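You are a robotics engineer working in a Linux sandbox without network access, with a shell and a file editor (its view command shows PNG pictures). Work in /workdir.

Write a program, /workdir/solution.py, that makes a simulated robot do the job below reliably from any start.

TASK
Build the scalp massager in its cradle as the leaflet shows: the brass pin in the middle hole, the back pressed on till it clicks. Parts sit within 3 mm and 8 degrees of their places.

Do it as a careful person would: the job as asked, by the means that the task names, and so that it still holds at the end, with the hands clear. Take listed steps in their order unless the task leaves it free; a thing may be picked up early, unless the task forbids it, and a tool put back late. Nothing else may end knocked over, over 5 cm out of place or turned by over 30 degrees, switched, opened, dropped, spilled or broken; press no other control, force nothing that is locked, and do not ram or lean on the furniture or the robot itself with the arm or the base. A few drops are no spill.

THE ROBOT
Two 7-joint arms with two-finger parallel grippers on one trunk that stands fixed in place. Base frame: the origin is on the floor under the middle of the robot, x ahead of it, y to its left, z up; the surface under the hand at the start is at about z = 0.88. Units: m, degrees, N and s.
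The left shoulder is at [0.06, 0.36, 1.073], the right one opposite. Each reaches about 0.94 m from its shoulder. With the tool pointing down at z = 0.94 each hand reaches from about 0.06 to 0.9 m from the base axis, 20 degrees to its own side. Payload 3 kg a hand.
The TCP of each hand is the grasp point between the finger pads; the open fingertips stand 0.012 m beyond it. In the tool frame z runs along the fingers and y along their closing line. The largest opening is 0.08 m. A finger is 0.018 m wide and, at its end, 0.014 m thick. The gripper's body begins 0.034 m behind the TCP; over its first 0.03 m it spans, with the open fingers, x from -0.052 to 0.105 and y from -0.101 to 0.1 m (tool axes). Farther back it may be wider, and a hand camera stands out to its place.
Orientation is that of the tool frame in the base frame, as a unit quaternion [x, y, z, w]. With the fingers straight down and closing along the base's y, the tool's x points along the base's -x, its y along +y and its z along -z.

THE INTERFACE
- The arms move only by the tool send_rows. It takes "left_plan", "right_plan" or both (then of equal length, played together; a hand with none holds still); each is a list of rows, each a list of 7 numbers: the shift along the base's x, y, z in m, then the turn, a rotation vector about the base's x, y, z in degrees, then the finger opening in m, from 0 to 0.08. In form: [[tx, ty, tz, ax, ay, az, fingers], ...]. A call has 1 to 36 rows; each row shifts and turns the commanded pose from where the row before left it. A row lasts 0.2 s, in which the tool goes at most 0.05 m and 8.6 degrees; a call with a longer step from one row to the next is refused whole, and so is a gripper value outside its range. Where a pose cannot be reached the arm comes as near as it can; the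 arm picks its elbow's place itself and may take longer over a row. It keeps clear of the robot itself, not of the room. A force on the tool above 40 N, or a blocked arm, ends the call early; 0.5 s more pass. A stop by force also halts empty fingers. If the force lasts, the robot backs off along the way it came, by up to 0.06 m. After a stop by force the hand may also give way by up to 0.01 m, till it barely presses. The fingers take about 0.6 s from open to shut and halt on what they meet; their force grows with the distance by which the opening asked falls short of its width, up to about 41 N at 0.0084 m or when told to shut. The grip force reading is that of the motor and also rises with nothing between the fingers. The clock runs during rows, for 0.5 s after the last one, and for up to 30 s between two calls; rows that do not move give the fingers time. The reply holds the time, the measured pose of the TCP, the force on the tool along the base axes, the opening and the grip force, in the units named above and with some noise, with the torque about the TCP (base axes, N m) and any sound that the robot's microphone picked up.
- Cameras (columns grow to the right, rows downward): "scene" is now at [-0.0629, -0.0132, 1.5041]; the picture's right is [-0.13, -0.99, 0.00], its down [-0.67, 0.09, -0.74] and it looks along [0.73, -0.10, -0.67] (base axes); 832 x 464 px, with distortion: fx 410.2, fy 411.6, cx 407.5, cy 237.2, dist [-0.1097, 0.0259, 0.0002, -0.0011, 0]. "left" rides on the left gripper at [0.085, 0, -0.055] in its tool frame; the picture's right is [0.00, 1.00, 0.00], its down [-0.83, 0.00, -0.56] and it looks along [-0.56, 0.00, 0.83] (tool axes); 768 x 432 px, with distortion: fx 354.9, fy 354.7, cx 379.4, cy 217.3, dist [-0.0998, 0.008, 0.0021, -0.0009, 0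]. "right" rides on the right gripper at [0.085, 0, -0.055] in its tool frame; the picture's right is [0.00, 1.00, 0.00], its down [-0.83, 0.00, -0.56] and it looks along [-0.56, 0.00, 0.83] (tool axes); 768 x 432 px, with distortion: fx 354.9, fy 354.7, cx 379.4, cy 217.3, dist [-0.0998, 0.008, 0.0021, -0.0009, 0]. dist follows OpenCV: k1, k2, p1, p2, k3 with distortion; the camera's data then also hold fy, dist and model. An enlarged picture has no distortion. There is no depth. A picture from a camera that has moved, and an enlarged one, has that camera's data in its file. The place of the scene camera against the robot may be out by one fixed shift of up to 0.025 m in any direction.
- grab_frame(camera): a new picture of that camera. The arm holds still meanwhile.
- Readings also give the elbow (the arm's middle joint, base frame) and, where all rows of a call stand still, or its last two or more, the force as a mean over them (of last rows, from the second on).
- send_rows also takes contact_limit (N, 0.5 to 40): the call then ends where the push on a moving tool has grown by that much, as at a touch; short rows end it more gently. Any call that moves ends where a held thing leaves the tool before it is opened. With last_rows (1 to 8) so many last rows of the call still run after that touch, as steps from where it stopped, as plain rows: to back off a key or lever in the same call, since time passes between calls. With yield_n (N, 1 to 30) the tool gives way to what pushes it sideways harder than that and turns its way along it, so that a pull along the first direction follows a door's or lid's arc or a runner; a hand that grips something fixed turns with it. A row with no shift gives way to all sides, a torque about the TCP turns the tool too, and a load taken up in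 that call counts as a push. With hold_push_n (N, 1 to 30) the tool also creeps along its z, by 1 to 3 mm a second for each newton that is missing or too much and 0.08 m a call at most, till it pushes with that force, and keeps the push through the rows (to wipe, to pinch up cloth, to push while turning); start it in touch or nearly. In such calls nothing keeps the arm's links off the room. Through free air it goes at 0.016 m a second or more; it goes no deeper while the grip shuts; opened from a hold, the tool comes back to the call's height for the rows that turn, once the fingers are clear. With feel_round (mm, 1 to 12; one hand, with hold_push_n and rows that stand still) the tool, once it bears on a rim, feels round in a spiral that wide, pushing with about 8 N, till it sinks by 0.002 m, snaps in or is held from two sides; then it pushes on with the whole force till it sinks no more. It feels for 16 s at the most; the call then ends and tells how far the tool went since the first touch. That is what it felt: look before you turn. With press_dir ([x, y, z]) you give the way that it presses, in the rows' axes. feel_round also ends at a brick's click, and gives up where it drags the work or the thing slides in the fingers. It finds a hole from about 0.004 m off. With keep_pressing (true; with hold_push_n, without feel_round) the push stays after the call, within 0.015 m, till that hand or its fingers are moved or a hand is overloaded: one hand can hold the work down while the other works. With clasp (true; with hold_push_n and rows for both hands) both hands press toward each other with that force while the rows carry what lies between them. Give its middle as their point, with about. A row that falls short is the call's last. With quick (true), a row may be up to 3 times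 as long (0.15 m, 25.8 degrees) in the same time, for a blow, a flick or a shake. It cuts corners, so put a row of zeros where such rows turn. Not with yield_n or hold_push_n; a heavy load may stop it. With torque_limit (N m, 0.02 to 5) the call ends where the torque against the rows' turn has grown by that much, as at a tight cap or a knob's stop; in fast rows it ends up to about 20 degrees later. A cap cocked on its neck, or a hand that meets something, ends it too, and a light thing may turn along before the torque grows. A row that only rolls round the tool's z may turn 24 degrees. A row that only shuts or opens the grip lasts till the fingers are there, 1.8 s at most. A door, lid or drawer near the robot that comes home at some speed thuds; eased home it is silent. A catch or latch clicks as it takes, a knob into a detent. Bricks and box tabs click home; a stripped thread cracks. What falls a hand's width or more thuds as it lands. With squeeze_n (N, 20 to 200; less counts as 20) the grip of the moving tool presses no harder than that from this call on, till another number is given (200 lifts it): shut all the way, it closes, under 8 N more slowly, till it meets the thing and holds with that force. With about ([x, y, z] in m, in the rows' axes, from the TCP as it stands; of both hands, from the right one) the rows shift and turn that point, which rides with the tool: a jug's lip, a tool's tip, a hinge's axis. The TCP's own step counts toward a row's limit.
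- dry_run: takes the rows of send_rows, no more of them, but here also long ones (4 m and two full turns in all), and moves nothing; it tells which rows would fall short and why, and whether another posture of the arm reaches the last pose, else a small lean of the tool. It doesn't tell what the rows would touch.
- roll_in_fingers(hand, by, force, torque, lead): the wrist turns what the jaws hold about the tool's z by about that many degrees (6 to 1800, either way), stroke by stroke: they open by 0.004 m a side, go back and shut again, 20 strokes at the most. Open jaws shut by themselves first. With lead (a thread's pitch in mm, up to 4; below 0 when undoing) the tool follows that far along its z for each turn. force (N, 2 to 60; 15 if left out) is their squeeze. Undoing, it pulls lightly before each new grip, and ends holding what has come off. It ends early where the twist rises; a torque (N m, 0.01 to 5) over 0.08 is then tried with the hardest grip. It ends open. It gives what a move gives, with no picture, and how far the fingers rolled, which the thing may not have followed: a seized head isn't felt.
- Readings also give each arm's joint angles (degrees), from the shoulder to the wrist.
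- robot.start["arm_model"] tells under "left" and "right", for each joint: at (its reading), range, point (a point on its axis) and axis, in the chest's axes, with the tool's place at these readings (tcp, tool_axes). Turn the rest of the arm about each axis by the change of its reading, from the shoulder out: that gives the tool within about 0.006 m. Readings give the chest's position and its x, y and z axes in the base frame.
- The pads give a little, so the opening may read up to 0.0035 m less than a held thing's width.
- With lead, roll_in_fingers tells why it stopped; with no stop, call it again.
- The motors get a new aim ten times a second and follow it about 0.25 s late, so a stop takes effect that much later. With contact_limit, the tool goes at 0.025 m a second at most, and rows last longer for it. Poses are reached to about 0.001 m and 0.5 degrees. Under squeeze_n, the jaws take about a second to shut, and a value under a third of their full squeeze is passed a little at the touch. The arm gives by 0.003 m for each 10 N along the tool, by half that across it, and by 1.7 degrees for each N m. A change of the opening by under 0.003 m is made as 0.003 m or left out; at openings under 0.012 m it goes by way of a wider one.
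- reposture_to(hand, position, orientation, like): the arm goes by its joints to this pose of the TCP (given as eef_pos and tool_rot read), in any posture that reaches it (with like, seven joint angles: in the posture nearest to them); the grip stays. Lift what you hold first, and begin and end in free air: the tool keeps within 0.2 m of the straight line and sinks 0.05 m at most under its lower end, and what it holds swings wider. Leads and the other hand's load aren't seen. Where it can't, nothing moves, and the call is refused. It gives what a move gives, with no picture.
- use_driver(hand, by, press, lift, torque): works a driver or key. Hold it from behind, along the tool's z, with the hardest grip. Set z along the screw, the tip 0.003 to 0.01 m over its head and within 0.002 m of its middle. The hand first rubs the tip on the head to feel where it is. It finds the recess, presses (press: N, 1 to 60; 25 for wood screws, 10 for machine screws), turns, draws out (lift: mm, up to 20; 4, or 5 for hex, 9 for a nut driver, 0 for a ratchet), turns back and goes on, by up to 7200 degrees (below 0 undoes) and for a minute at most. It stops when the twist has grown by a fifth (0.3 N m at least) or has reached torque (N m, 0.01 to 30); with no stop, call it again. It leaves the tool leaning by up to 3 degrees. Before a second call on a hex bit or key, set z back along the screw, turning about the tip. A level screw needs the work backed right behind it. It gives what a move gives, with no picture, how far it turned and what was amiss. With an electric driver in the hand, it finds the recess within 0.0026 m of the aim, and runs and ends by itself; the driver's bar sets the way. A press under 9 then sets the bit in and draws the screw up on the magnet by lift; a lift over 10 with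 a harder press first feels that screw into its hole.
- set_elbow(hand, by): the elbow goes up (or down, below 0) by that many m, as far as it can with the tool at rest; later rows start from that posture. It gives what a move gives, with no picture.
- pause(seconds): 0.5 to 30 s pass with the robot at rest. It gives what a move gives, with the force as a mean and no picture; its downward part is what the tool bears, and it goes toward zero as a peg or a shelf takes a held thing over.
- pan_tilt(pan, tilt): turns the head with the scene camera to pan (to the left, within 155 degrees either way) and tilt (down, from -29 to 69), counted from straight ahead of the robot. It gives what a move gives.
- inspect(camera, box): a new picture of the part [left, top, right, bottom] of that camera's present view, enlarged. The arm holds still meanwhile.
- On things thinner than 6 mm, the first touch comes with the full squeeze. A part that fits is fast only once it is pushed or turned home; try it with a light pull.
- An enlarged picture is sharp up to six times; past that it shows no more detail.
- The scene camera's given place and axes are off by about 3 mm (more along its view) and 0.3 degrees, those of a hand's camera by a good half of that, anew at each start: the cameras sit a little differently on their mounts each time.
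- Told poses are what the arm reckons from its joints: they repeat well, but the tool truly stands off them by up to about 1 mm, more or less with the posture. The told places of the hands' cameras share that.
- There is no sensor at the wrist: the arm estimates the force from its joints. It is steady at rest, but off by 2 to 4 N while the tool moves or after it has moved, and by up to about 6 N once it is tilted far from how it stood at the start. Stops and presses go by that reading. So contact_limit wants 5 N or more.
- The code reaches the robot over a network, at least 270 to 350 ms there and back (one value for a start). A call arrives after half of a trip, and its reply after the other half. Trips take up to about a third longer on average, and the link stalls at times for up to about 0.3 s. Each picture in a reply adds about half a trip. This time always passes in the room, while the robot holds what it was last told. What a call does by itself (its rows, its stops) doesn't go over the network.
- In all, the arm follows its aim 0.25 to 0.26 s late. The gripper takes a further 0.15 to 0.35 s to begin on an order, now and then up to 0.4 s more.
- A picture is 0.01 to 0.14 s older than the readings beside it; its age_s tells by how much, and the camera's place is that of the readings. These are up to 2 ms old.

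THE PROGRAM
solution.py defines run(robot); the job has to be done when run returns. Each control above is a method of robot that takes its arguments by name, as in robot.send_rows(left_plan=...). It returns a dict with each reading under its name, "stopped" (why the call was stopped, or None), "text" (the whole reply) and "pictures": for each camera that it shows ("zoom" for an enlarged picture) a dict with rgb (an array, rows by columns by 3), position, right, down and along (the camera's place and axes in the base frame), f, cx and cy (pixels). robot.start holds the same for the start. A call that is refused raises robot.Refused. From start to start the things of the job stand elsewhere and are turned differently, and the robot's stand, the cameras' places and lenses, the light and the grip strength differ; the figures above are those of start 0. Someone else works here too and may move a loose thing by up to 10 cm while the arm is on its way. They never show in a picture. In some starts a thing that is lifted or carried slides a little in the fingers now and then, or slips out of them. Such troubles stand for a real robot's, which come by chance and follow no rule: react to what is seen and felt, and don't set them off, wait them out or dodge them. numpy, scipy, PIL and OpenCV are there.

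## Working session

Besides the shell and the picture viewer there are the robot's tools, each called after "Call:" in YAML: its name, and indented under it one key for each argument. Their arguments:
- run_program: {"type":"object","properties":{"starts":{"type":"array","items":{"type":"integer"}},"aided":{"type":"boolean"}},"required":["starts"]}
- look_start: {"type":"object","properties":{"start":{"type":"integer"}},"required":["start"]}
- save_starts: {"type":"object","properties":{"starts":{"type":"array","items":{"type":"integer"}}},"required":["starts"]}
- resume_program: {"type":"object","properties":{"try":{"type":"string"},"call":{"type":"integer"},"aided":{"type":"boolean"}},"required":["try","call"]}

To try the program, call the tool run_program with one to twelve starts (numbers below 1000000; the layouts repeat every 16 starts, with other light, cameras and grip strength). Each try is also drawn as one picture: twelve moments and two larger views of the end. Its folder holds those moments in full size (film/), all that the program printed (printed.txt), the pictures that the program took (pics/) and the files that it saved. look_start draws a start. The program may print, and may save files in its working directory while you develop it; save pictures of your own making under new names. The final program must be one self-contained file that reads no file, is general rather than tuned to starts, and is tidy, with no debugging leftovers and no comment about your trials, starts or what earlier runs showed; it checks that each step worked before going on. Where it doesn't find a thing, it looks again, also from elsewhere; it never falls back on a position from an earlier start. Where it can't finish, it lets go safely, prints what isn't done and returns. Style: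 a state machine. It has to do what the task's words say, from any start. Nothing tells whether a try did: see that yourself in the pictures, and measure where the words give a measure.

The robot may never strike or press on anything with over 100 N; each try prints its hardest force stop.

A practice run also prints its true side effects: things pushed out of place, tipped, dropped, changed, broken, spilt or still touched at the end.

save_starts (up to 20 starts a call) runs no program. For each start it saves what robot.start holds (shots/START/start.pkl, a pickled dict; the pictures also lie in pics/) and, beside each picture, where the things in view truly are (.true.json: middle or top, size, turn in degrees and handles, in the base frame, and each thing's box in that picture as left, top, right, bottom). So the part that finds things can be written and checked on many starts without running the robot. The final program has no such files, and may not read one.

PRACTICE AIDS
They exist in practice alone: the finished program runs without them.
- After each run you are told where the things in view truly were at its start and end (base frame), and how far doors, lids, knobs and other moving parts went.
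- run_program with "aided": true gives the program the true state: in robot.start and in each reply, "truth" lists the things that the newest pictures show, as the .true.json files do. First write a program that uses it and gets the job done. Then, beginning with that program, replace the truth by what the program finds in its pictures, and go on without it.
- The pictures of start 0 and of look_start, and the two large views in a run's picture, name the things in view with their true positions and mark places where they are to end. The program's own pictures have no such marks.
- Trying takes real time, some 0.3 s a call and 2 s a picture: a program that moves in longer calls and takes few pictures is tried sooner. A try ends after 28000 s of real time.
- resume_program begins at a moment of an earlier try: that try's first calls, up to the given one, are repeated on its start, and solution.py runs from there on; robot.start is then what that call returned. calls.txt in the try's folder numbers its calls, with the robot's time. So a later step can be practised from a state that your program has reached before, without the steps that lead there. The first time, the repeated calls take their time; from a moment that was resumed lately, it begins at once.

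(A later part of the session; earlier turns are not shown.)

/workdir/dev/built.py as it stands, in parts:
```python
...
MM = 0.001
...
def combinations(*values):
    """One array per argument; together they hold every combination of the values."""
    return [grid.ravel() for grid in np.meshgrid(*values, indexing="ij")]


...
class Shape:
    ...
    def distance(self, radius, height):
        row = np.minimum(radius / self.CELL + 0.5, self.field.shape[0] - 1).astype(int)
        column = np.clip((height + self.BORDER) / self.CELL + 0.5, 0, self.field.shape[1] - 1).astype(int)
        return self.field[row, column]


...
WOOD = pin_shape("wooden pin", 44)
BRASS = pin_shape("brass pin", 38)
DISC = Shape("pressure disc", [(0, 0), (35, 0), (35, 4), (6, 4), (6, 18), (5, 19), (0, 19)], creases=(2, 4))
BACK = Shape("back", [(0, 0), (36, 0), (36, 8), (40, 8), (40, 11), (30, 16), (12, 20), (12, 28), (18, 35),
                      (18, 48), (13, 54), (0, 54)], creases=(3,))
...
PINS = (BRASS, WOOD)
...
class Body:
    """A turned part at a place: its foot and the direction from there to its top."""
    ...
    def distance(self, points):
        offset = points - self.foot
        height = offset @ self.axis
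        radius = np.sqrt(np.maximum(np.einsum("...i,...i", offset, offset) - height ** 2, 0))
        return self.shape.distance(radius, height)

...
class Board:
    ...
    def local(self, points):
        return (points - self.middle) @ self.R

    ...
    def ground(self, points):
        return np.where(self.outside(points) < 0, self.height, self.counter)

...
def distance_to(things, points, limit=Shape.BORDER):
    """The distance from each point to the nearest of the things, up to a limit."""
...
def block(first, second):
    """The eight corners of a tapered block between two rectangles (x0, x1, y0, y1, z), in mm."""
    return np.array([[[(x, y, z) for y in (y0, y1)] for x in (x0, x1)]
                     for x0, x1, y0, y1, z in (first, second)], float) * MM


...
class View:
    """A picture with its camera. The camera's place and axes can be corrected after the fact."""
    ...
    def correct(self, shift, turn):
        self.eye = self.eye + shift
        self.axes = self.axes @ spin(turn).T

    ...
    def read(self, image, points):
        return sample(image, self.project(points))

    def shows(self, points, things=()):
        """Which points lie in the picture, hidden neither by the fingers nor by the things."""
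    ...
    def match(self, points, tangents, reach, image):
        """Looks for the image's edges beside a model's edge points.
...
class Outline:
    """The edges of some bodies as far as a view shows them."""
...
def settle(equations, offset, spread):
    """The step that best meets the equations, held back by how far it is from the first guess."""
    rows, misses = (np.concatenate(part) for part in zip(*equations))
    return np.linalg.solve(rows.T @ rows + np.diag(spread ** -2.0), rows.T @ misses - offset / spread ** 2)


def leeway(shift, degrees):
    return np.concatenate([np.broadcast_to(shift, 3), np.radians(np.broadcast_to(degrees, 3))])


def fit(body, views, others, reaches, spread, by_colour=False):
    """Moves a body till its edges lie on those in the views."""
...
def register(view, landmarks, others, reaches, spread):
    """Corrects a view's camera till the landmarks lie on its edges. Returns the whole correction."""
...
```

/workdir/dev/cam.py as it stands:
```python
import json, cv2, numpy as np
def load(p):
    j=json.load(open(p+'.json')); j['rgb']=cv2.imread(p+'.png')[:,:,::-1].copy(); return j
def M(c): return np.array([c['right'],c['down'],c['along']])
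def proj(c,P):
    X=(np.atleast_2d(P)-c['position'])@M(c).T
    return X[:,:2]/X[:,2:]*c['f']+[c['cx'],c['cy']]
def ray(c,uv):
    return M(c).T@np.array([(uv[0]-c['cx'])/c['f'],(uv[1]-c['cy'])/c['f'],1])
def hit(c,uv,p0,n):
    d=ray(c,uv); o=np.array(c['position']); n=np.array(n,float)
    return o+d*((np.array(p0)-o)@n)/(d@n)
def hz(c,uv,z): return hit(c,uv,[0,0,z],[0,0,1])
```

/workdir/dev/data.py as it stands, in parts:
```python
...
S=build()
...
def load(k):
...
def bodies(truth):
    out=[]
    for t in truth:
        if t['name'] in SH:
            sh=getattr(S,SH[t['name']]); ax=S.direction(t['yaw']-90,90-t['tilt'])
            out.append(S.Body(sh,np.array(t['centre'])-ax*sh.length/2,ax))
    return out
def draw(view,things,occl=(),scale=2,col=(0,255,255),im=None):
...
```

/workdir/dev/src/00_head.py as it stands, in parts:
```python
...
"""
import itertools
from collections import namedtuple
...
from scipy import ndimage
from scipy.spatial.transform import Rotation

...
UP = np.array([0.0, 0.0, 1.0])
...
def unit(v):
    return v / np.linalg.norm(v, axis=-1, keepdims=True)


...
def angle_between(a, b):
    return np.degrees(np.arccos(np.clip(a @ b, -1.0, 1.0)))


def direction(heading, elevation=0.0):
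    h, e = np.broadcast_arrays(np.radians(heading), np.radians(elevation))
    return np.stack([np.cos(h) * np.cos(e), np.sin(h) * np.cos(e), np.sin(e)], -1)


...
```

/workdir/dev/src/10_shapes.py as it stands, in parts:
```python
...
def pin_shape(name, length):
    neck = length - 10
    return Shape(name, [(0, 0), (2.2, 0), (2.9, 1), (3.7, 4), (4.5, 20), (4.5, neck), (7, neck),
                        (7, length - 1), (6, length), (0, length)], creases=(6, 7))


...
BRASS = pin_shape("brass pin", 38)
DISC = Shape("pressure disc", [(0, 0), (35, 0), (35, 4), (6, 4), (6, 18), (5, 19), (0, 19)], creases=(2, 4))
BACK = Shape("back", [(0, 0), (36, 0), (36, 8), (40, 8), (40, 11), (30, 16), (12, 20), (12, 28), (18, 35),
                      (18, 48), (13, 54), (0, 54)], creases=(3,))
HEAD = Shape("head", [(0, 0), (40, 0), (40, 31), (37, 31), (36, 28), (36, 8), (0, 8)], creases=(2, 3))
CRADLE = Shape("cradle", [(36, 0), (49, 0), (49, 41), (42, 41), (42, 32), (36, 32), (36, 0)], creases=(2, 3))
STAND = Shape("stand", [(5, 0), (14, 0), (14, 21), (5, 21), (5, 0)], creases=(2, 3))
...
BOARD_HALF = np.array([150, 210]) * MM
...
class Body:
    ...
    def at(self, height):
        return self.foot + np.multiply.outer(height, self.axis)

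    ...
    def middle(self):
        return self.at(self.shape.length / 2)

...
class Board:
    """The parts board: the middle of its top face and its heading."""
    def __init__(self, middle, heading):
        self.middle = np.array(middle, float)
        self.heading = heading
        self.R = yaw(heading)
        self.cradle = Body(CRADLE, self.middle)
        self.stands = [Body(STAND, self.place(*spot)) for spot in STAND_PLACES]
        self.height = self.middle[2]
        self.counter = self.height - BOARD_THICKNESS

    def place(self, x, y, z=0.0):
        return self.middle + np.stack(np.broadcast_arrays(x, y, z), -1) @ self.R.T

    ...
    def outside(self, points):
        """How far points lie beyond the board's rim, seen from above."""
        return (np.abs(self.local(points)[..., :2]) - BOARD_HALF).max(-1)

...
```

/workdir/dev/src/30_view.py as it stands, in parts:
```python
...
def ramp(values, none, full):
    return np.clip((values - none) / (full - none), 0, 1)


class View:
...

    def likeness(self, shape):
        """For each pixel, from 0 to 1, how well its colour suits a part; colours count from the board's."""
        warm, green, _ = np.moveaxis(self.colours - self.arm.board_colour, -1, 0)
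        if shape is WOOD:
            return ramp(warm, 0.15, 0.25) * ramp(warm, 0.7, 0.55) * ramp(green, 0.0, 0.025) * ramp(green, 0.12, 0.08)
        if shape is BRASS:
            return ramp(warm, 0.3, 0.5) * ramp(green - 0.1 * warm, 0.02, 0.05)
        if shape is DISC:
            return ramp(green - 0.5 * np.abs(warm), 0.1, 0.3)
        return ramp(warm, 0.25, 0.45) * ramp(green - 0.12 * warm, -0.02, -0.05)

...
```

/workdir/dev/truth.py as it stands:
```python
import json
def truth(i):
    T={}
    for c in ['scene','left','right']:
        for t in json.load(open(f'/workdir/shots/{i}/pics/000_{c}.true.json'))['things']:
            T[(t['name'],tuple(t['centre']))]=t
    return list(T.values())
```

View /workdir/dev/a.png

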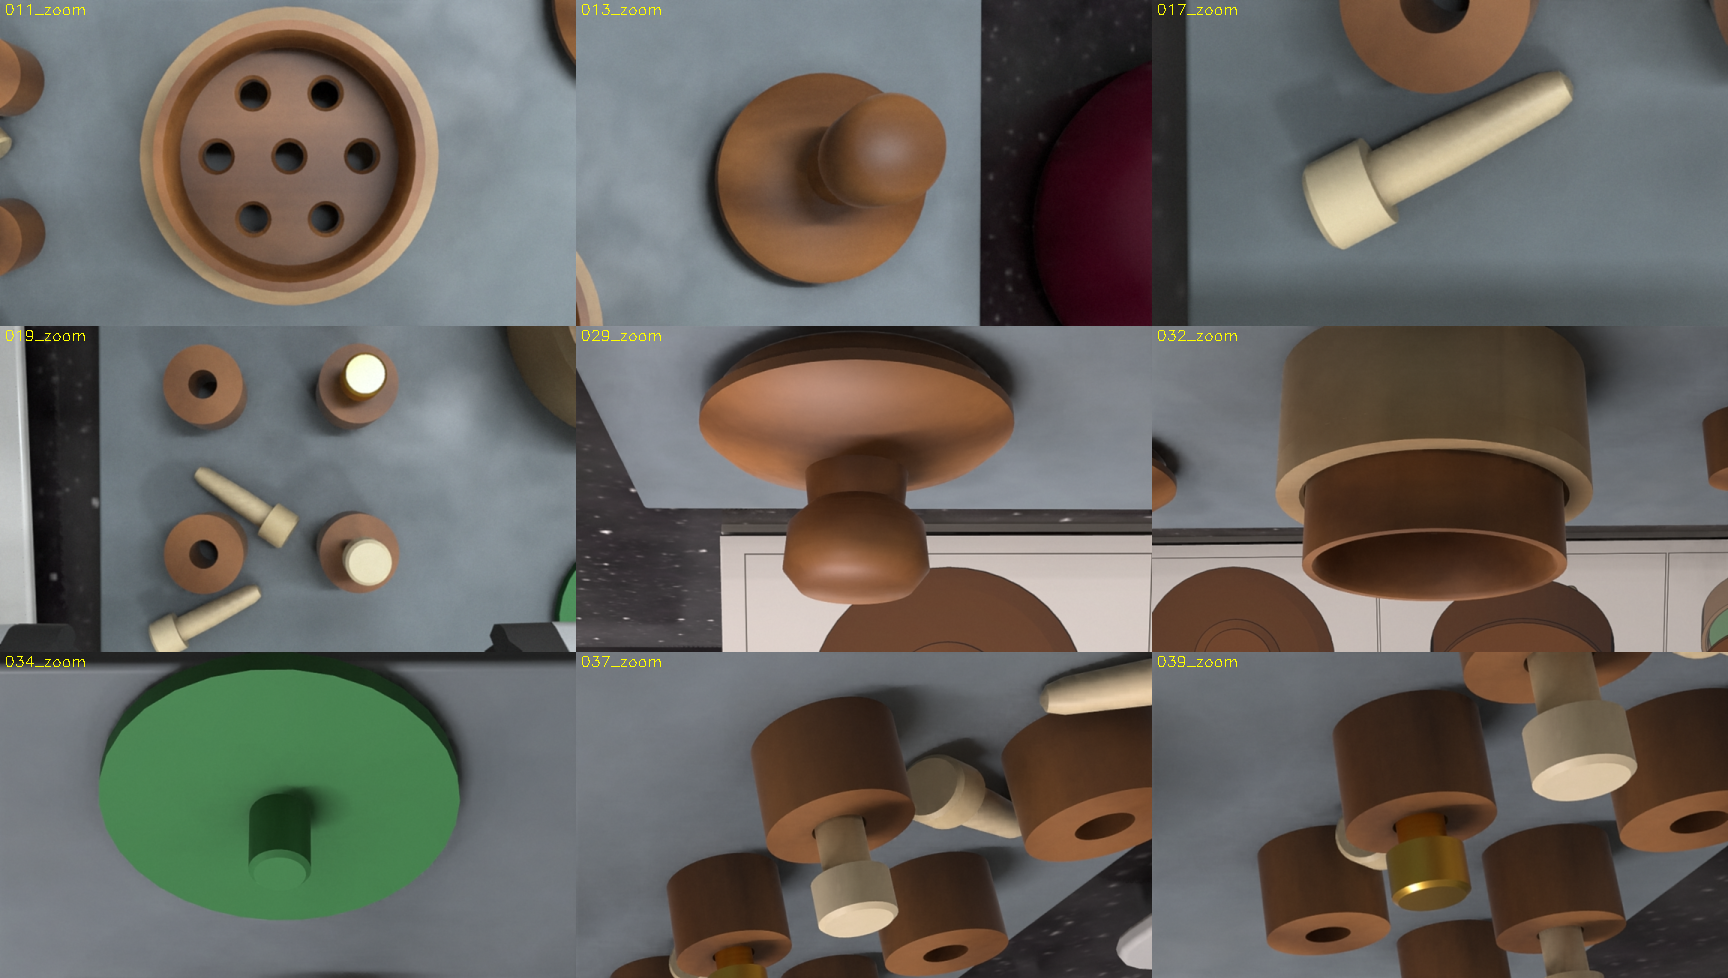

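```bash
cd /workdir/dev && python3 - <<'EOF'
import re
s=open('src/10_shapes.py').read()
s=s.replace('''[(0, 0), (2.2, 0), (2.9, 1), (3.7, 4), (4.5, 20), (4.5, neck), (7, neck),
                        (7, length - 1), (6, length), (0, length)], creases=(6, 7))''','''[(0, 0), (2.1, 0), (3.4, 4), (4.5, neck - 6), (4.5, neck), (7, neck),
                        (7, length - 1), (6, length), (0, length)], creases=(5, 6))''')
s=s.replace('[(0, 0), (35, 0), (35, 4), (6, 4), (6, 18), (5, 19), (0, 19)]','[(0, 0), (35, 0), (35, 5), (5.7, 5), (5.7, 18), (4.7, 19), (0, 19)]')
s=s.replace('''[(0, 0), (36, 0), (36, 8), (40, 8), (40, 11), (30, 16), (12, 20), (12, 28), (18, 35),
                      (18, 48), (13, 54), (0, 54)], creases=(3,))''','''[(0, 0), (36, 0), (36, 8), (40, 8), (40, 11), (30, 18), (12, 21), (12, 31), (17, 37),
                      (18, 48), (13, 54), (0, 54)], creases=(4,))''')
s=s.replace('(37, 31), (36, 28), (36, 8), (0, 8)]','(37, 31), (36, 8), (0, 8)]')
s=s.replace('[(36, 0), (49, 0), (49, 41), (42, 41), (42, 32), (36, 32), (36, 0)]','[(36, 0), (49, 0), (49, 41), (42, 41), (36, 36), (36, 0)]')
open('src/10_shapes.py','w').write(s)
EOF
cat > t5.py <<'EOF'
from data import *
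import cam
np.set_printoptions(precision=2,suppress=True,linewidth=150)
start,V,truth,arms=load(7); B=bodies(truth)
ims=[]
for n,sh,near in (('017',S.WOOD,(0.569,0.161)),('029',S.BACK,None),('034',S.DISC,None),('037',S.WOOD,(0.595,0.105))):
    v=S.View(cam.load(f'../runs/005_start7/pics/{n}_zoom'))
    c=[b for b in B if b.shape is sh]; b=min(c,key=lambda b:np.linalg.norm(b.middle[:2]-(near or (0,0))))
    b=S.fit(b,[v],[],(4,3,3,2,2,1.5,1,1,1,0.7,0.7),S.leeway(0.002,1 if n!='017' else 2))
    ims.append(draw(v,[b],[b],scale=1.25))
    if n=='017':
        o=S.Outline(v,[b]); miss,sl,w=v.match(o.points,o.tangents,0.0012,v.tones)
        h=(o.points-b.foot)@b.axis; rad=o.points-b.at(h); r=np.linalg.norm(rad,axis=1); m=np.abs(o.tangents@b.axis)>0.5
        rr=(r+miss*np.sign((sl*rad).sum(1)))[m]*1e3; hh=np.round(h[m]*1e3,1)
        print([(float(x),round(float(rr[hh==x].mean()),2)) for x in np.unique(hh)], b.middle, b.axis)
cv2.imwrite('a.png',np.vstack([np.hstack(ims[:2]),np.hstack(ims[2:])]))
EOF
python3 t5.py
```

```text
[(1.0, 2.5), (3.0, 3.23), (4.7, 3.63), (6.2, 3.71), (7.7, 3.79), (9.2, 3.86), (10.7, 3.97), (10.8, 3.87), (12.2, 3.94), (12.3, 4.06), (13.7, 4.08), (15.2, 4.15), (16.7, 4.23), (18.2, 4.3), (19.7, 4.43), (19.8, 4.3), (21.2, 4.51), (21.3, 4.37), (22.7, 4.57), (22.8, 4.42), (24.2, 4.51), (25.7, 4.49), (27.2, 4.5), (28.7, 4.57), (28.8, 4.44), (30.3, 4.47), (31.7, 4.5), (33.2, 4.25), (34.7, 7.3), (34.8, 7.13), (36.3, 7.2), (37.7, 7.21), (39.2, 7.2), (40.8, 7.2), (42.2, 7.27), (42.3, 7.12), (43.5, 6.56)] [0.57 0.16 0.9 ] [-0.43  0.89  0.12]
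```

View /workdir/dev/a.png

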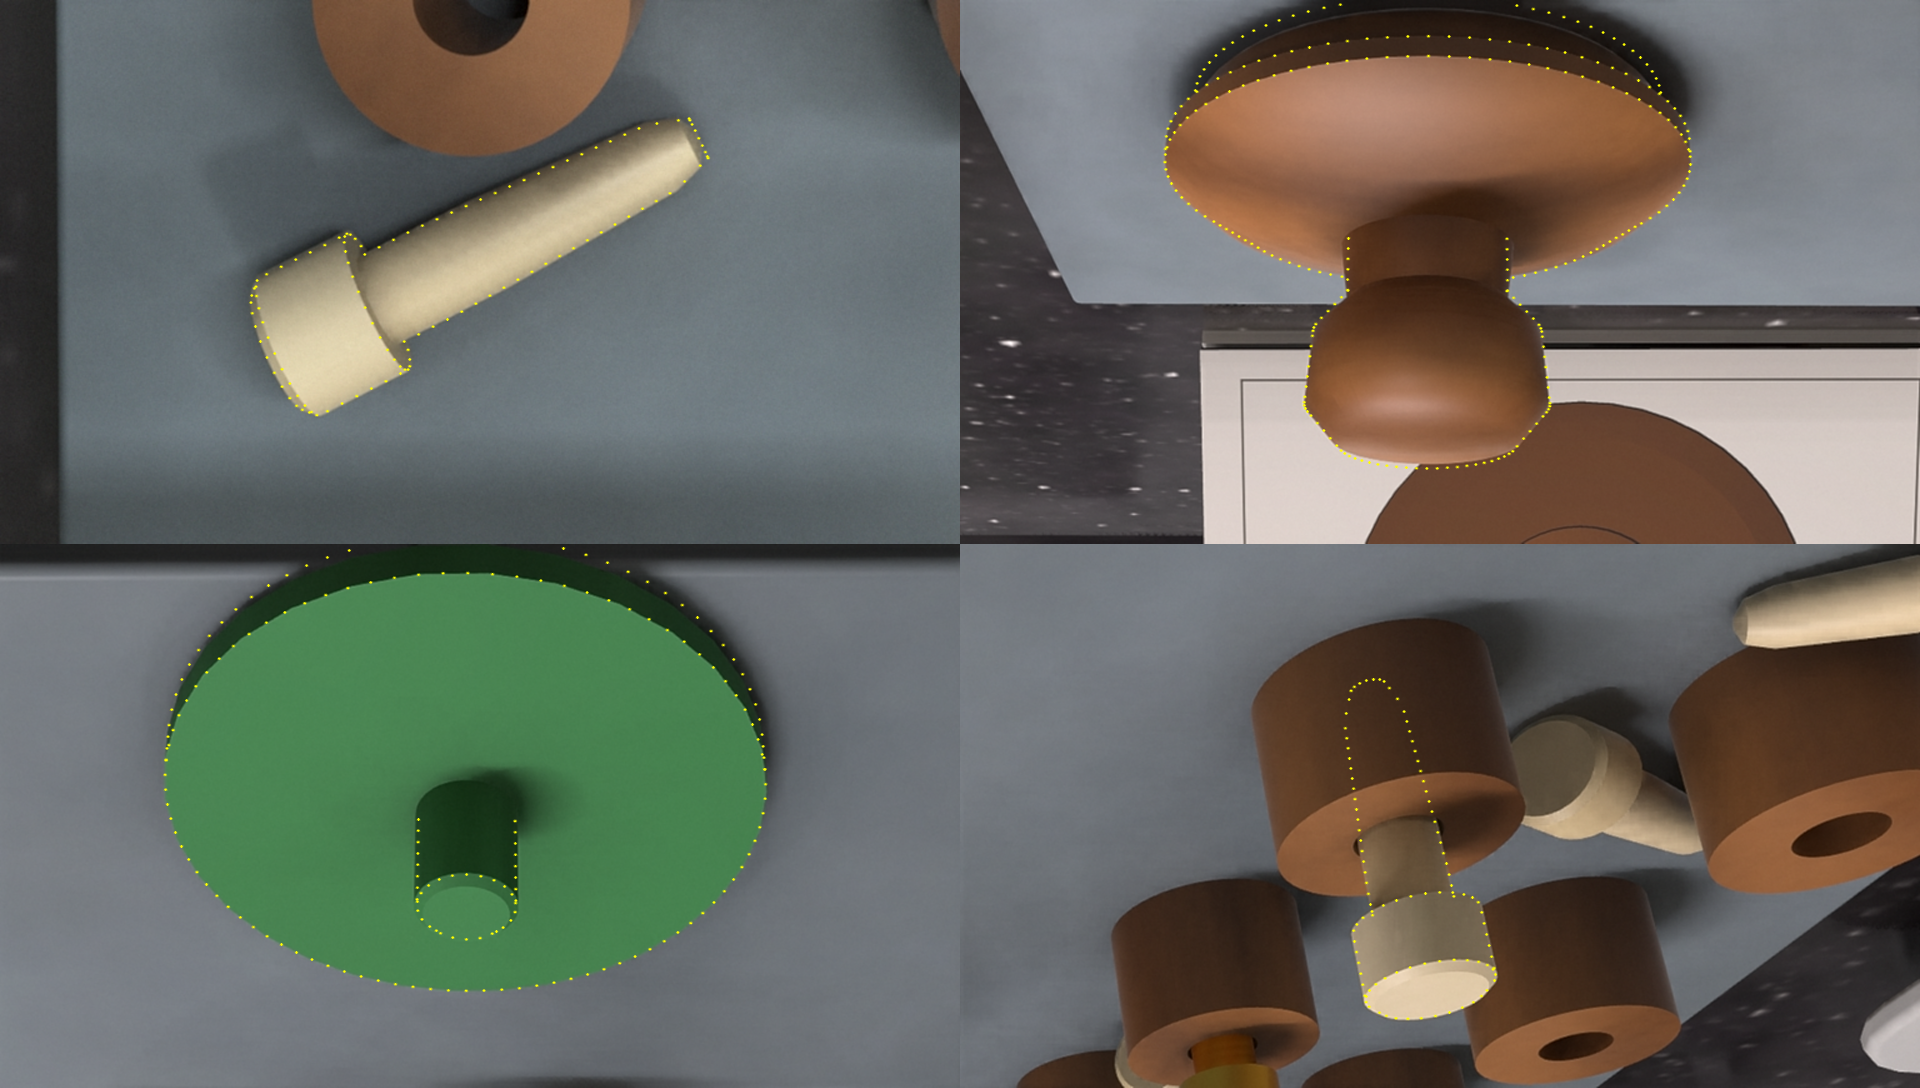

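```bash
cd /workdir/dev && python3 - <<'EOF'
s=open('src/10_shapes.py').read()
s=s.replace('[(0, 0), (2.1, 0), (3.4, 4), (4.5, neck - 6)','[(0, 0), (2.1, 0.6), (3.6, 4), (4.5, neck - 11)')
s=s.replace('[(0, 0), (35, 0), (35, 5), (5.7, 5), (5.7, 18), (4.7, 19), (0, 19)], creases=(2, 4)','[(0, 0), (34, 0), (35, 1), (35, 5), (5.8, 5), (5.8, 18), (5, 19), (0, 19)], creases=(3, 5)')
s=s.replace('''[(0, 0), (36, 0), (36, 8), (40, 8), (40, 11), (30, 18), (12, 21), (12, 31), (17, 37),
                      (18, 48), (13, 54), (0, 54)], creases=(4,))''','''[(0, 0), (34, 0), (36, 3), (36, 8), (40, 8), (40, 11), (30, 17.5), (12.3, 21), (12.3, 31),
                      (16.6, 37), (18, 48), (13, 53.4), (0, 54)], creases=(5,))''')
open('src/10_shapes.py','w').write(s)
EOF
cat > src/40_find.py <<'EOF'


# ---------------------------------------------------------------------------------- finding the board

def spot_board(view, middle, span, cell, headings):
    """The board's likeliest place near a middle, from the pattern of its stands and cradle; with a score."""
    template_span = BOARD_HALF.max() - 20 * MM
    across = np.arange(-template_span, template_span + cell / 2, cell)
    spots = np.stack(np.meshgrid(across, across, [0.0], indexing="ij"), -1)[:, :, 0]
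    wide = np.arange(-span - template_span, span + template_span, cell)
    points = np.stack(np.meshgrid(wide, wide, [STAND.length], indexing="ij"), -1)[:, :, 0] + middle
    seen = view.shows(points)
    warmth = view.read(view.colours, points)[..., 0]
    warmth = np.where(seen, np.clip(warmth - np.median(warmth[seen]), -0.2, 0.4), 0).astype(np.float32)
    best = (-1.0, None)
    for heading in headings:
        board = Board(np.zeros(3), heading)
        template = np.zeros(spots.shape[:2], np.float32)
        for body, weight in [(board.cradle, 0.5), *((stand, 1.0) for stand in board.stands)]:
            template[np.linalg.norm(spots - body.foot, axis=-1) < body.shape.radius] = weight
        inside = board.outside(spots) < -8 * MM
        template = (template - template[inside].mean()) * inside
        energy = cv2.matchTemplate(warmth ** 2, inside.astype(np.float32), cv2.TM_CCORR)
        scores = cv2.matchTemplate(warmth, template, cv2.TM_CCORR) / np.sqrt((energy + 1e-3 * inside.sum()) * (template ** 2).sum())
        at = np.unravel_index(scores.argmax(), scores.shape)
        if scores[at] > best[0]:
            best = scores[at], Board(middle + np.append(wide[list(at)] + template_span, 0), heading)
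    return best


def calibrate(arm, views, board, board_spread):
    """Finds how the arm's camera sits on its mount and where the board stands. Returns the board."""
    rows, values = [], []
    for view in views:
        lever, R = np.cross(np.eye(3), board.middle - view.eye).T, view.tool.R
        shift, turn = np.split(register(view, board.landmarks, (), (7, 6, 5, 4, 3, 2, 2, 1.5, 1.5), leeway(5 * MM, 0.6)), 2)
        noise = leeway(0.5 * MM, 0.2)
        zero = np.zeros((3, 3))
        rows.append(np.block([[R, lever @ R, -np.eye(3), zero], [zero, R, zero, -np.eye(3)]]) / noise[:, None])
        values.append(np.append(shift + lever @ turn, turn) / noise)
    spread = np.append(leeway(3 * MM, 0.2), board_spread)
    camera_shift, camera_turn, shift, turn = settle(list(zip(rows, values)), np.zeros(12), spread).reshape(4, 3)
    arm.camera_error = arm.camera_error + [camera_shift, camera_turn]
    for view in views:
        view.correct(shift + np.cross(turn, view.eye - board.middle), turn)
    return Board(board.middle + shift, board.heading + np.degrees(turn[2]))


def board_colour(view, board):
    points = board.place(*combinations(*np.linspace(-0.9, 0.9, 20) * BOARD_HALF[:, None]))
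    return np.median(view.read(view.colours, points[view.shows(points)]), 0)
EOF
python3 - <<'EOF'
s=open('/workdir/dev/src/10_shapes.py').read()
s=s.replace("        self.height = self.middle[2]\n","        self.landmarks = [self, self.cradle, *self.stands]\n        self.height = self.middle[2]\n")
open('/workdir/dev/src/10_shapes.py','w').write(s)
EOF
cat > t6.py <<'EOF'
from data import *
import time
np.set_printoptions(precision=2,suppress=True,linewidth=150)
z=S.COUNTER_HEIGHT+S.BOARD_THICKNESS
from truth import truth as TR
for k in list(range(18))+[23,39,1004,2007]:
    st=pickle.load(open(f'../shots/{k}/start.pkl','rb')); v=S.View(st['pictures']['scene']); t=time.time()
    sc,b=S.spot_board(v,np.array([0.65,0,z]),0.45,0.004,range(-45,46,3))
    c=[t_ for t_ in TR(k) if t_['name']=='massager head'][0]['centre']
    print(k,round(sc,2),(b.middle-c)[:2]*1e3,b.heading,round(time.time()-t,1),end=' | ')
print()
for k in (0,1,2,3,4,5,6,7,8,9):
    start,V,truth,arms=load(k)
    c=np.array([t_ for t_ in truth if t_['name']=='massager head'][0]['centre']); c[2]=z
    sc,b=S.spot_board(V['scene'][0] if V['scene'] else S.View(start['pictures']['scene']),np.array([0.65,0,z]),0.45,0.004,range(-45,46,3))
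    sc2,b=S.spot_board(V['left'][2],b.middle,0.05,0.002,b.heading+np.arange(-5,5.1,1))
    print(k,round(sc,2),round(sc2,2),(b.middle-c)[:2]*1e3,b.heading,end=' ')
    b=S.calibrate(arms['left'],V['left'],b,S.leeway([.01,.01,.001],[1e-3,1e-3,3]))
    print('->',(b.middle-c)*1e3,round(b.heading,2),arms['left'].camera_error[0]*1e3,np.degrees(arms['left'].camera_error[1]),end=' ')
    if V['right']:
        b=S.calibrate(arms['right'],V['right'],b,S.leeway([.01,.01,.001],[1e-3,1e-3,3]))
        print('R',(b.middle-c)*1e3,round(b.heading,2),end='')
    print()
EOF
python3 t6.py
```

```text
0 0.5 [15. -7.] 0 0.2 | 1 0.49 [-11. -11.] 0 0.2 | 2 0.51 [-11.  13.] 0 0.2 | 3 0.51 [-5. 11.] 0 0.2 | 4 0.52 [-25.   1.] 0 0.1 | 5 0.5 [5. 9.] 0 0.1 | 6 0.5 [-5. 17.] 0 0.2 | 7 0.5 [-1. -5.] 0 0.1 | 8 0.51 [-17.  15.] 0 0.1 | 9 0.5 [-9. 11.] 0 0.1 | 10 0.51 [-25.   7.] 0 0.1 | 11 0.5 [-25.   3.] 0 0.1 | 12 0.5 [11.  1.] 0 0.1 | 13 0.51 [7. 9.] 0 0.1 | 14 0.51 [ 3. 13.] 0 0.1 | 15 0.5 [9. 3.] 0 0.1 | 16 0.52 [  3. -11.] 0 0.1 | 17 0.49 [-11.   5.] 0 0.1 | 23 0.51 [-17.   7.] 0 0.1 | 39 0.5 [ 15. -17.] 0 0.1 | 1004 0.5 [-5.  9.] 0 0.1 | 2007 0.51 [11. -1.] 0 0.1 | 
0 0.5 0.61 [1. 1.] -1.0 -> [ 2.09  0.82 -0.33] 0.08 [ 1.49  1.29 -1.38] [-0.04 -0.21 -0.17] R [ 0.01  0.4  -0.65] 0.11
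1 0.49 0.58 [ 3. -1.] 0.0 -> [ 0.57  0.84 -0.06] 0.07 [-0.58 -0.36 -0.86] [-0.05 -0.2  -0.07] 
2 0.5 0.62 [-3. -3.] -1.0 -> [-1.23 -0.49 -0.34] -0.09 [ 3.53 -1.05 -4.99] [ 0.01  0.12 -0.12] R [-1.37  0.09 -0.49] 0.22
3 0.51 0.6 [-1. -1.] 0.0 -> [-0.54  0.44 -0.26] -0.01 [ 0.89 -0.93 -0.86] [ 0.03  0.07 -0.07] R [-0.98  1.15 -0.38] -0.02
4 0.52 0.61 [-3. -1.] 0.0 -> [-0.81 -0.96 -0.32] -0.06 [ 3.48  1.23 -2.39] [-0.11  0.09 -0.13] 
5 0.5 0.6 [-3. -1.] -1.0 -> [-1.61  0.44  0.22] -0.03 [-2.4   0.11  3.48] [ 0.02 -0.1  -0.04] R [-0.46  0.47 -0.28] -0.06
6 0.5 0.61 [ 3. -1.] 0.0 -> [-0.36 -0.16 -0.01] 0.06 [ 0.16  0.63 -1.8 ] [-0.04 -0.19 -0.  ] R [-1.6   0.28 -0.19] 0.16
7 0.5 0.61 [ 3. -1.] 0.0 -> [ 0.36 -0.84  0.04] 0.03 [-1.35  1.17 -0.62] [-0.04 -0.22  0.06] R [-0.32 -0.24 -0.1 ] 0.01
8 0.51 0.62 [ 1. -1.] 1.0 -> [-1.03 -0.03 -0.19] 0.21 [-1.06 -0.44  0.61] [-0.18 -0.09  0.18] R [-0.88 -0.79 -0.47] 0.02
9 0.5 0.61 [-3. -1.] -1.0 -> [-0.62 -0.19  0.24] 0.01 [-1.57 -0.54  1.45] [ 0.01 -0.01 -0.05] R [-1.17  1.17 -0.12] 0.15
```

```bash
cd /workdir/dev && cat >> src/40_find.py <<'EOF'


# ---------------------------------------------------------------------------------- finding the parts

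SEARCH_CELL = 2.5 * MM
SEARCH_ROOM = np.array([(-300, 200), (-310, 310), (-10, 75)]) * MM
LOOSE_SHAPES = (BACK, DISC, BRASS, WOOD)


def support(body, views, others):
    """From 0 to 1, how well the views bear a body out by its edges and its colour; 0 if they hardly show it."""
    hits, colours = [], []
    skin = body.skin(3 * MM)
    for view in views:
        hits.append(Outline(view, [body], others).hits())
        facing = skin[body.distance(skin + 2 * MM * unit(view.eye - skin)) > 1.2 * MM]
        colours.append(view.read(view.likeness(body.shape), facing[view.shows(facing, [body, *others])]))
    hits, colours = np.concatenate(hits), np.concatenate(colours)
    return hits.mean() * ramp(colours.mean(), 0.2, 0.6) if min(len(hits), len(colours)) >= 12 else 0.0


class Search:
    """Finds parts as clouds of points that have the part's colour in the views that show them."""

    def __init__(self, views, board, known):
        self.views, self.board, self.known = views, board, list(known)
        images = [np.dstack([view.likeness(shape) * view.free for shape in LOOSE_SHAPES]) for view in views]
        xs, ys, heights = (np.arange(low, high, SEARCH_CELL) for low, high in SEARCH_ROOM)
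        layer = board.place(*combinations(xs, ys), 0.0)
        clouds = [[] for _ in LOOSE_SHAPES]
        for height in heights:
            points = layer + height * UP
            points = points[board.distance(points) > 0]
            votes = sum(view.read(image, points) for view, image in zip(views, images))
            for cloud, vote in zip(clouds, votes.T):
                cloud.append(points[vote > 1.3])
        self.clouds = {shape: np.vstack(cloud) for shape, cloud in zip(LOOSE_SHAPES, clouds)}

    def cloud(self, shape):
        points = self.clouds[shape]
        points = points[distance_to(self.known, points) > 2 * MM]
        if shape is BACK:
            points = points[::7]
        shown = np.array([view.shows(points, self.known) for view in self.views])
        alike = np.array([view.read(view.likeness(shape), points) for view in self.views]) * shown
        return points[(alike.sum(0) > 1.3) & (alike.sum(0) > 0.62 * shown.sum(0))]

    def refine(self, guess, spread, by_colour=True):
        """The guess fitted to the views, with its support."""
        views = [view for view in self.views if view.shows(guess.at(np.linspace(0, guess.shape.length, 5))).any()]
        if not views:
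            return 0.0, guess
        if by_colour:
            reach = 8 if guess.shape.radius > 20 * MM else 4
            guess = fit(guess, views, self.known, np.linspace(reach, 2.5, reach), spread, by_colour=True)
        body = fit(guess, views, self.known, (2.5, 2, 1.5, 1.5), spread)
        return support(body, views, self.known), body

    def guesses(self, shape, points):
        """Ways in which a part may lie in the thickest bit of a cloud, and the points that they use."""
        tree = cKDTree(points)
        radius = 7 * MM if shape in PINS else 30 * MM
        middle = points[tree.query_ball_point(points, radius, return_length=True).argmax()]
        if shape not in PINS:
            for _ in range(4):
                used = np.linalg.norm((points - middle)[:, :2], axis=1) < shape.radius + 3 * MM
                middle = points[used].mean(0)
            lowest = max(np.median(points[used, 2]) - shape.length / 3, self.board.ground(middle))
            return [Body(shape, [*middle[:2], z]) for z in {float(self.board.ground(middle)), float(lowest)}], used
        axes = direction(*combinations(np.arange(0, 360, 12), (0, 20, 45, 70, 88)))
        for _ in range(3):
            offsets = points - middle
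            along = offsets @ axes.T
            within = (np.abs(along) < 0.7 * shape.length) & ((offsets ** 2).sum(1)[:, None] - along ** 2 < (5 * MM) ** 2)
            best = within.sum(0).argmax()
            ends = np.percentile(along[within[:, best], best], (2, 98))
            middle = points[within[:, best]].mean(0) + (ends.mean() - along[within[:, best], best].mean()) * axes[best]
        return [Body(shape, middle - sign * axes[best] * shape.length / 2, sign * axes[best]) for sign in (1, -1)], within[:, best]

    def find(self, shape, count, usual=()):
        """Up to so many parts of a shape. Where a cloud lies at one of the usual places, that is tried first."""
        found = []
        points = self.cloud(shape)
        for guess in usual:
            if (guess.distance(points) < 1 * MM).sum() >= 25 and len(found) < count:
                score, body = self.refine(guess, leeway(1.5 * MM, 1.5), by_colour=False)
                self.log.append(('usual',shape.name,round(score,2)))
                if score > 0.6:
                    found.append(body)
                    self.known.append(body)
                    points = points[body.distance(points) > 4 * MM]
        for _ in range(count - len(found) + 4):
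            if len(found) == count or len(points) < 20:
                break
            guesses, used = self.guesses(shape, points)
            res=[self.refine(guess, leeway(10 * MM, 20)) for guess in guesses]
            score, body = max(res, key=lambda pair: pair[0])
            self.log.append((shape.name,int(used.sum()),[round(r[0],2) for r in res]))
            points = points[~used]
            if score > 0.55:
                found.append(body)
                self.known.append(body)
                points = points[body.distance(points) > 4 * MM]
        return found
EOF
python3 - <<'EOF'
s=open('/workdir/dev/src/00_head.py').read()
s=s.replace("from scipy.spatial.transform","from scipy.spatial import cKDTree\nfrom scipy.spatial.transform")
open('/workdir/dev/src/00_head.py','w').write(s)
s=open('/workdir/dev/src/30_view.py').read()
s=s.replace("    def likeness(self, shape):","    @functools.lru_cache(maxsize=48)\n    def likeness(self, shape):")
open('/workdir/dev/src/30_view.py','w').write(s)
s=open('/workdir/dev/src/00_head.py').read()
s=s.replace("import itertools","import functools\nimport itertools")
open('/workdir/dev/src/00_head.py','w').write(s)
EOF
cat > t7.py <<'EOF'
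from data import *
import time
np.set_printoptions(precision=1,suppress=True,linewidth=150)
z=S.COUNTER_HEIGHT+S.BOARD_THICKNESS
for k in map(int,sys.argv[1:]):
    start,V,truth,arms=load(k); T=bodies(truth)
    c=np.array([t_ for t_ in truth if t_['name']=='massager head'][0]['centre']); c[2]=z
    t=time.time()
    b=S.calibrate(arms['left'],V['left'],S.Board(c,0),S.leeway([.01,.01,.001],[1e-3,1e-3,3]))
    arms['left'].board_colour=np.mean([S.board_colour(v,b) for v in V['left']],0)
    vs=V['left']
    head=S.fit(S.Body(S.HEAD,b.middle+S.HEAD_LIFT*S.UP),vs,b.landmarks,(3,2,1.5),S.leeway(0.002,1))
    s=S.Search(vs,b,b.landmarks+[head]); s.log=[]; t1=time.time()-t
    F=[head]+s.find(S.BACK,1)+s.find(S.DISC,1)
    for sh,n in ((S.BRASS,1),(S.WOOD,6)): F+=s.find(sh,n,[S.Body(sh,x.foot) for x in b.stands])
    print(k,'time %.1f %.1f'%(t1,time.time()-t),len(F),[(l[0][:5],)+tuple(np.array(l[1:],object)) if l[0]!='usual' else float(l[2]) for l in s.log].__repr__().replace('np.float64',''))
    for f in F:
        tr=min([x for x in T if x.shape is f.shape],key=lambda x:np.linalg.norm(x.middle-f.middle))
        e=(f.middle-tr.middle-(b.middle-c))*1e3; a=S.angle_between(f.axis,tr.axis)
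        if np.abs(e).max()>0.9 or a>2: print('    ',f.shape.name,(tr.middle-c)*1e3,e,round(a,1),'tilt',round(S.angle_between(f.axis,S.UP)))
EOF
python3 t7.py 0 1 2 3 4 5 6 7 8 9
```

```text
0 time 1.3 3.6 10 [('back', 2381, [(0.78), (0.78)]), ('press', 13077, [(0.86), (0.86)]), 0.77, 0.75, 0.72, 0.92, 0.89, 0.94, ('woode', 180, [(0.83), (0.57)])]
     pressure disc [-160.  -31.    7.] [ 0.4 -0.3 -0.1] 30.5 tilt 17
1 time 1.0 3.5 10 [('back', 2434, [(0.71), (0.71)]), ('press', 8482, [(0.87), (0.87)]), ('brass', 158, [(0.27), (0.79)]), 0.88, 0.86, 0.89, ('woode', 232, [(0.91), (0.46)]), ('woode', 203, [(0.35), (0.22)]), ('woode', 205, [(0.73), (0.51)]), ('woode', 129, [(0.25), (0.19)]), ('woode', 119, [(0.35), (0.31)]), ('woode', 101, [(0.23), (0.45)]), ('woode', 87, [(0.71), (0.28)])]
     brass pin [-71.  -1.   6.] [-0.2 -0.4 -1. ] 2.4 tilt 83
     wooden pin [-50.  71.   5.] [-0.8  0.3  0.8] 4.4 tilt 79
2 time 1.2 3.2 10 [('back', 2377, [(0.68), (0.69)]), ('press', 6529, [(0.78), (0.78)]), 0.66, 0.84, 0.85, 0.81, 0.84, 0.87, ('woode', 199, [(0.87), (0.34)])]
     wooden pin [-63. 184.   5.] [0.4 0.2 0.3] 2.1 tilt 84
3 time 1.1 3.8 10 [('back', 2280, [(0.75), (0.75)]), ('press', 10705, [(0.83), (0.84)]), ('brass', 155, [(0.85), (0.37)]), 0.88, 0.9, 0.88, ('woode', 194, [(0.38), (0.89)]), ('woode', 194, [(0.84), (0.44)]), ('woode', 191, [(0.45), (0.88)])]
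     pressure disc [-165. -105.    6.] [-0.  -0.1  0.1] 26.5 tilt 15
     brass pin [-36.  87.   6.] [ 0.5  0.5 -1.1] 2.0 tilt 81
     wooden pin [-69. 112.   5.] [-0.5 -0.  -0.2] 2.2 tilt 82
     wooden pin [19. 73.  5.] [-0.1  0.3  0.2] 2.4 tilt 84
4 time 1.0 2.8 10 [('back', 2395, [(0.72), (0.72)]), ('press', 7887, [(0.84), (0.83)]), ('brass', 161, [(0.43), (0.65)]), 0.88, 0.91, 0.89, 0.87, ('woode', 213, [(0.9), (0.54)]), ('woode', 254, [(0.84), (0.52)])]
     pressure disc [120.  75.   9.] [-0.3 -0.2 -0.8] 3.1 tilt 3
     brass pin [-169. -122.   -6.] [-0.3  0.5 -0.2] 23.9 tilt 84
     wooden pin [-112.  226.   -7.] [ 0.4 -0.6  0.2] 153.0 tilt 84
     wooden pin [139. 159.   5.] [-0.  -0.5 -0.1] 2.1 tilt 83
5 time 1.1 3.3 10 [('back', 2338, [(0.74), (0.74)]), ('press', 9906, [(0.87), (0.87)]), 0.77, 0.93, 0.9, 0.9, 0.9, 0.92, ('woode', 198, [(0.84), (0.45)])]
     wooden pin [-125.  147.    5.] [-0.4 -0.2 -0. ] 2.1 tilt 83
6 time 1.1 3.6 10 [('back', 2371, [(0.69), (0.69)]), ('press', 7425, [(0.88), (0.88)]), ('brass', 157, [(0.38), (0.83)]), 0.88, 0.85, 0.86, 0.88, ('woode', 212, [(0.86), (0.49)]), ('woode', 200, [(0.31), (0.79)])]
     brass pin [-37.  81.   6.] [ 0.1  0.2 -1.4] 2.7 tilt 81
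7 time 1.2 4.4 10 [('back', 2375, [(0.68), (0.68)]), ('press', 12321, [(0.85), (0.82)]), 0.68, 0.9, 0.85, ('woode', 202, [(0.83), (0.47)]), ('woode', 187, [(0.47), (0.83)]), ('woode', 190, [(0.82), (0.49)]), ('woode', 242, [(0.46), (0.36)]), ('woode', 143, [(0.4), (0.25)]), ('woode', 186, [(0.33), (0.42)]), ('woode', 72, [(0.59), (0.42)])]
     wooden pin [-116.  166.    5.] [-0.2 -0.7  2.6] 10.4 tilt 73
8 time 1.2 3.5 10 [('back', 2207, [(0.73), (0.73)]), ('press', 7638, [(0.86), (0.86)]), 0.75, 0.88, 0.88, 0.91, ('woode', 202, [(0.88), (0.4)]), ('woode', 198, [(0.41), (0.85)]), ('woode', 190, [(0.45), (0.84)])]
     wooden pin [-116.  154.    5.] [-0.2 -0.2  0. ] 2.2 tilt 84
     wooden pin [-80.  71.   5.] [-0.  -0.5  0.2] 22.9 tilt 83
     wooden pin [ 5. 93.  5.] [0.1 0.3 0.3] 2.3 tilt 83
9 time 1.1 3.7 10 [('back', 2344, [(0.76), (0.76)]), ('press', 8583, [(0.84), (0.91)]), 0.74, 0.88, 0.89, ('woode', 209, [(0.88), (0.4)]), ('woode', 190, [(0.84), (0.36)]), ('woode', 202, [(0.86), (0.43)]), ('woode', 207, [(0.82), (0.41)])]
     wooden pin [-119.  170.    5.] [ 0.3 -0.2 -0.2] 2.4 tilt 82
     wooden pin [-79.  75.   5.] [0.5 0.2 0.2] 2.2 tilt 83
     wooden pin [24. 70.  5.] [-0.3  0.1  0.1] 2.4 tilt 84
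     wooden pin [122. 153.   5.] [ 0.7 -0.3 -0.2] 2.4 tilt 84
```

```bash
cd /workdir/dev && cat > t8.py <<'EOF'
from data import *
z=S.COUNTER_HEIGHT+S.BOARD_THICKNESS
rows=[]
for k in map(int,sys.argv[1:]):
    start,V,truth,arms=load(k); T=bodies(truth)
    c=np.array([t_ for t_ in truth if t_['name']=='massager head'][0]['centre']); c[2]=z
    b=S.calibrate(arms['left'],V['left'],S.Board(c,0),S.leeway([.01,.01,.001],[1e-3,1e-3,3]))
    arms['left'].board_colour=np.mean([S.board_colour(v,b) for v in V['left']],0)
    vs=V['left']
    head=S.fit(S.Body(S.HEAD,b.middle+S.HEAD_LIFT*S.UP),vs,b.landmarks,(3,2,1.5),S.leeway(0.002,1))
    s=S.Search(vs,b,b.landmarks+[head]); s.log=[]
    s.find(S.BACK,1);s.find(S.DISC,1);s.find(S.BRASS,1,[S.Body(S.BRASS,x.foot) for x in b.stands])
    P=b.local(s.cloud(S.WOOD))*1e3
    im=np.zeros((432,432,3),np.uint8)
    for p in P[np.argsort(P[:,2])]: cv2.circle(im,(int(260-p[1]),int(210-p[0])),1,tuple(int(x) for x in cv2.applyColorMap(np.uint8([[np.clip((p[2]+12)*3,0,255)]]),cv2.COLORMAP_JET)[0,0]),-1)
    v=vs[2]; L=np.dstack([v.likeness(x) for x in (S.WOOD,S.DISC,S.BRASS)])*255+v.likeness(S.BACK)[...,None]*[0,40,90]
    rows.append(np.hstack([im,v.rgb[:,:,::-1],np.clip(L,0,255).astype(np.uint8)]))
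cv2.imwrite('a.png',np.vstack(rows))
EOF
python3 t8.py 1 7
```

```text
(no output)
```

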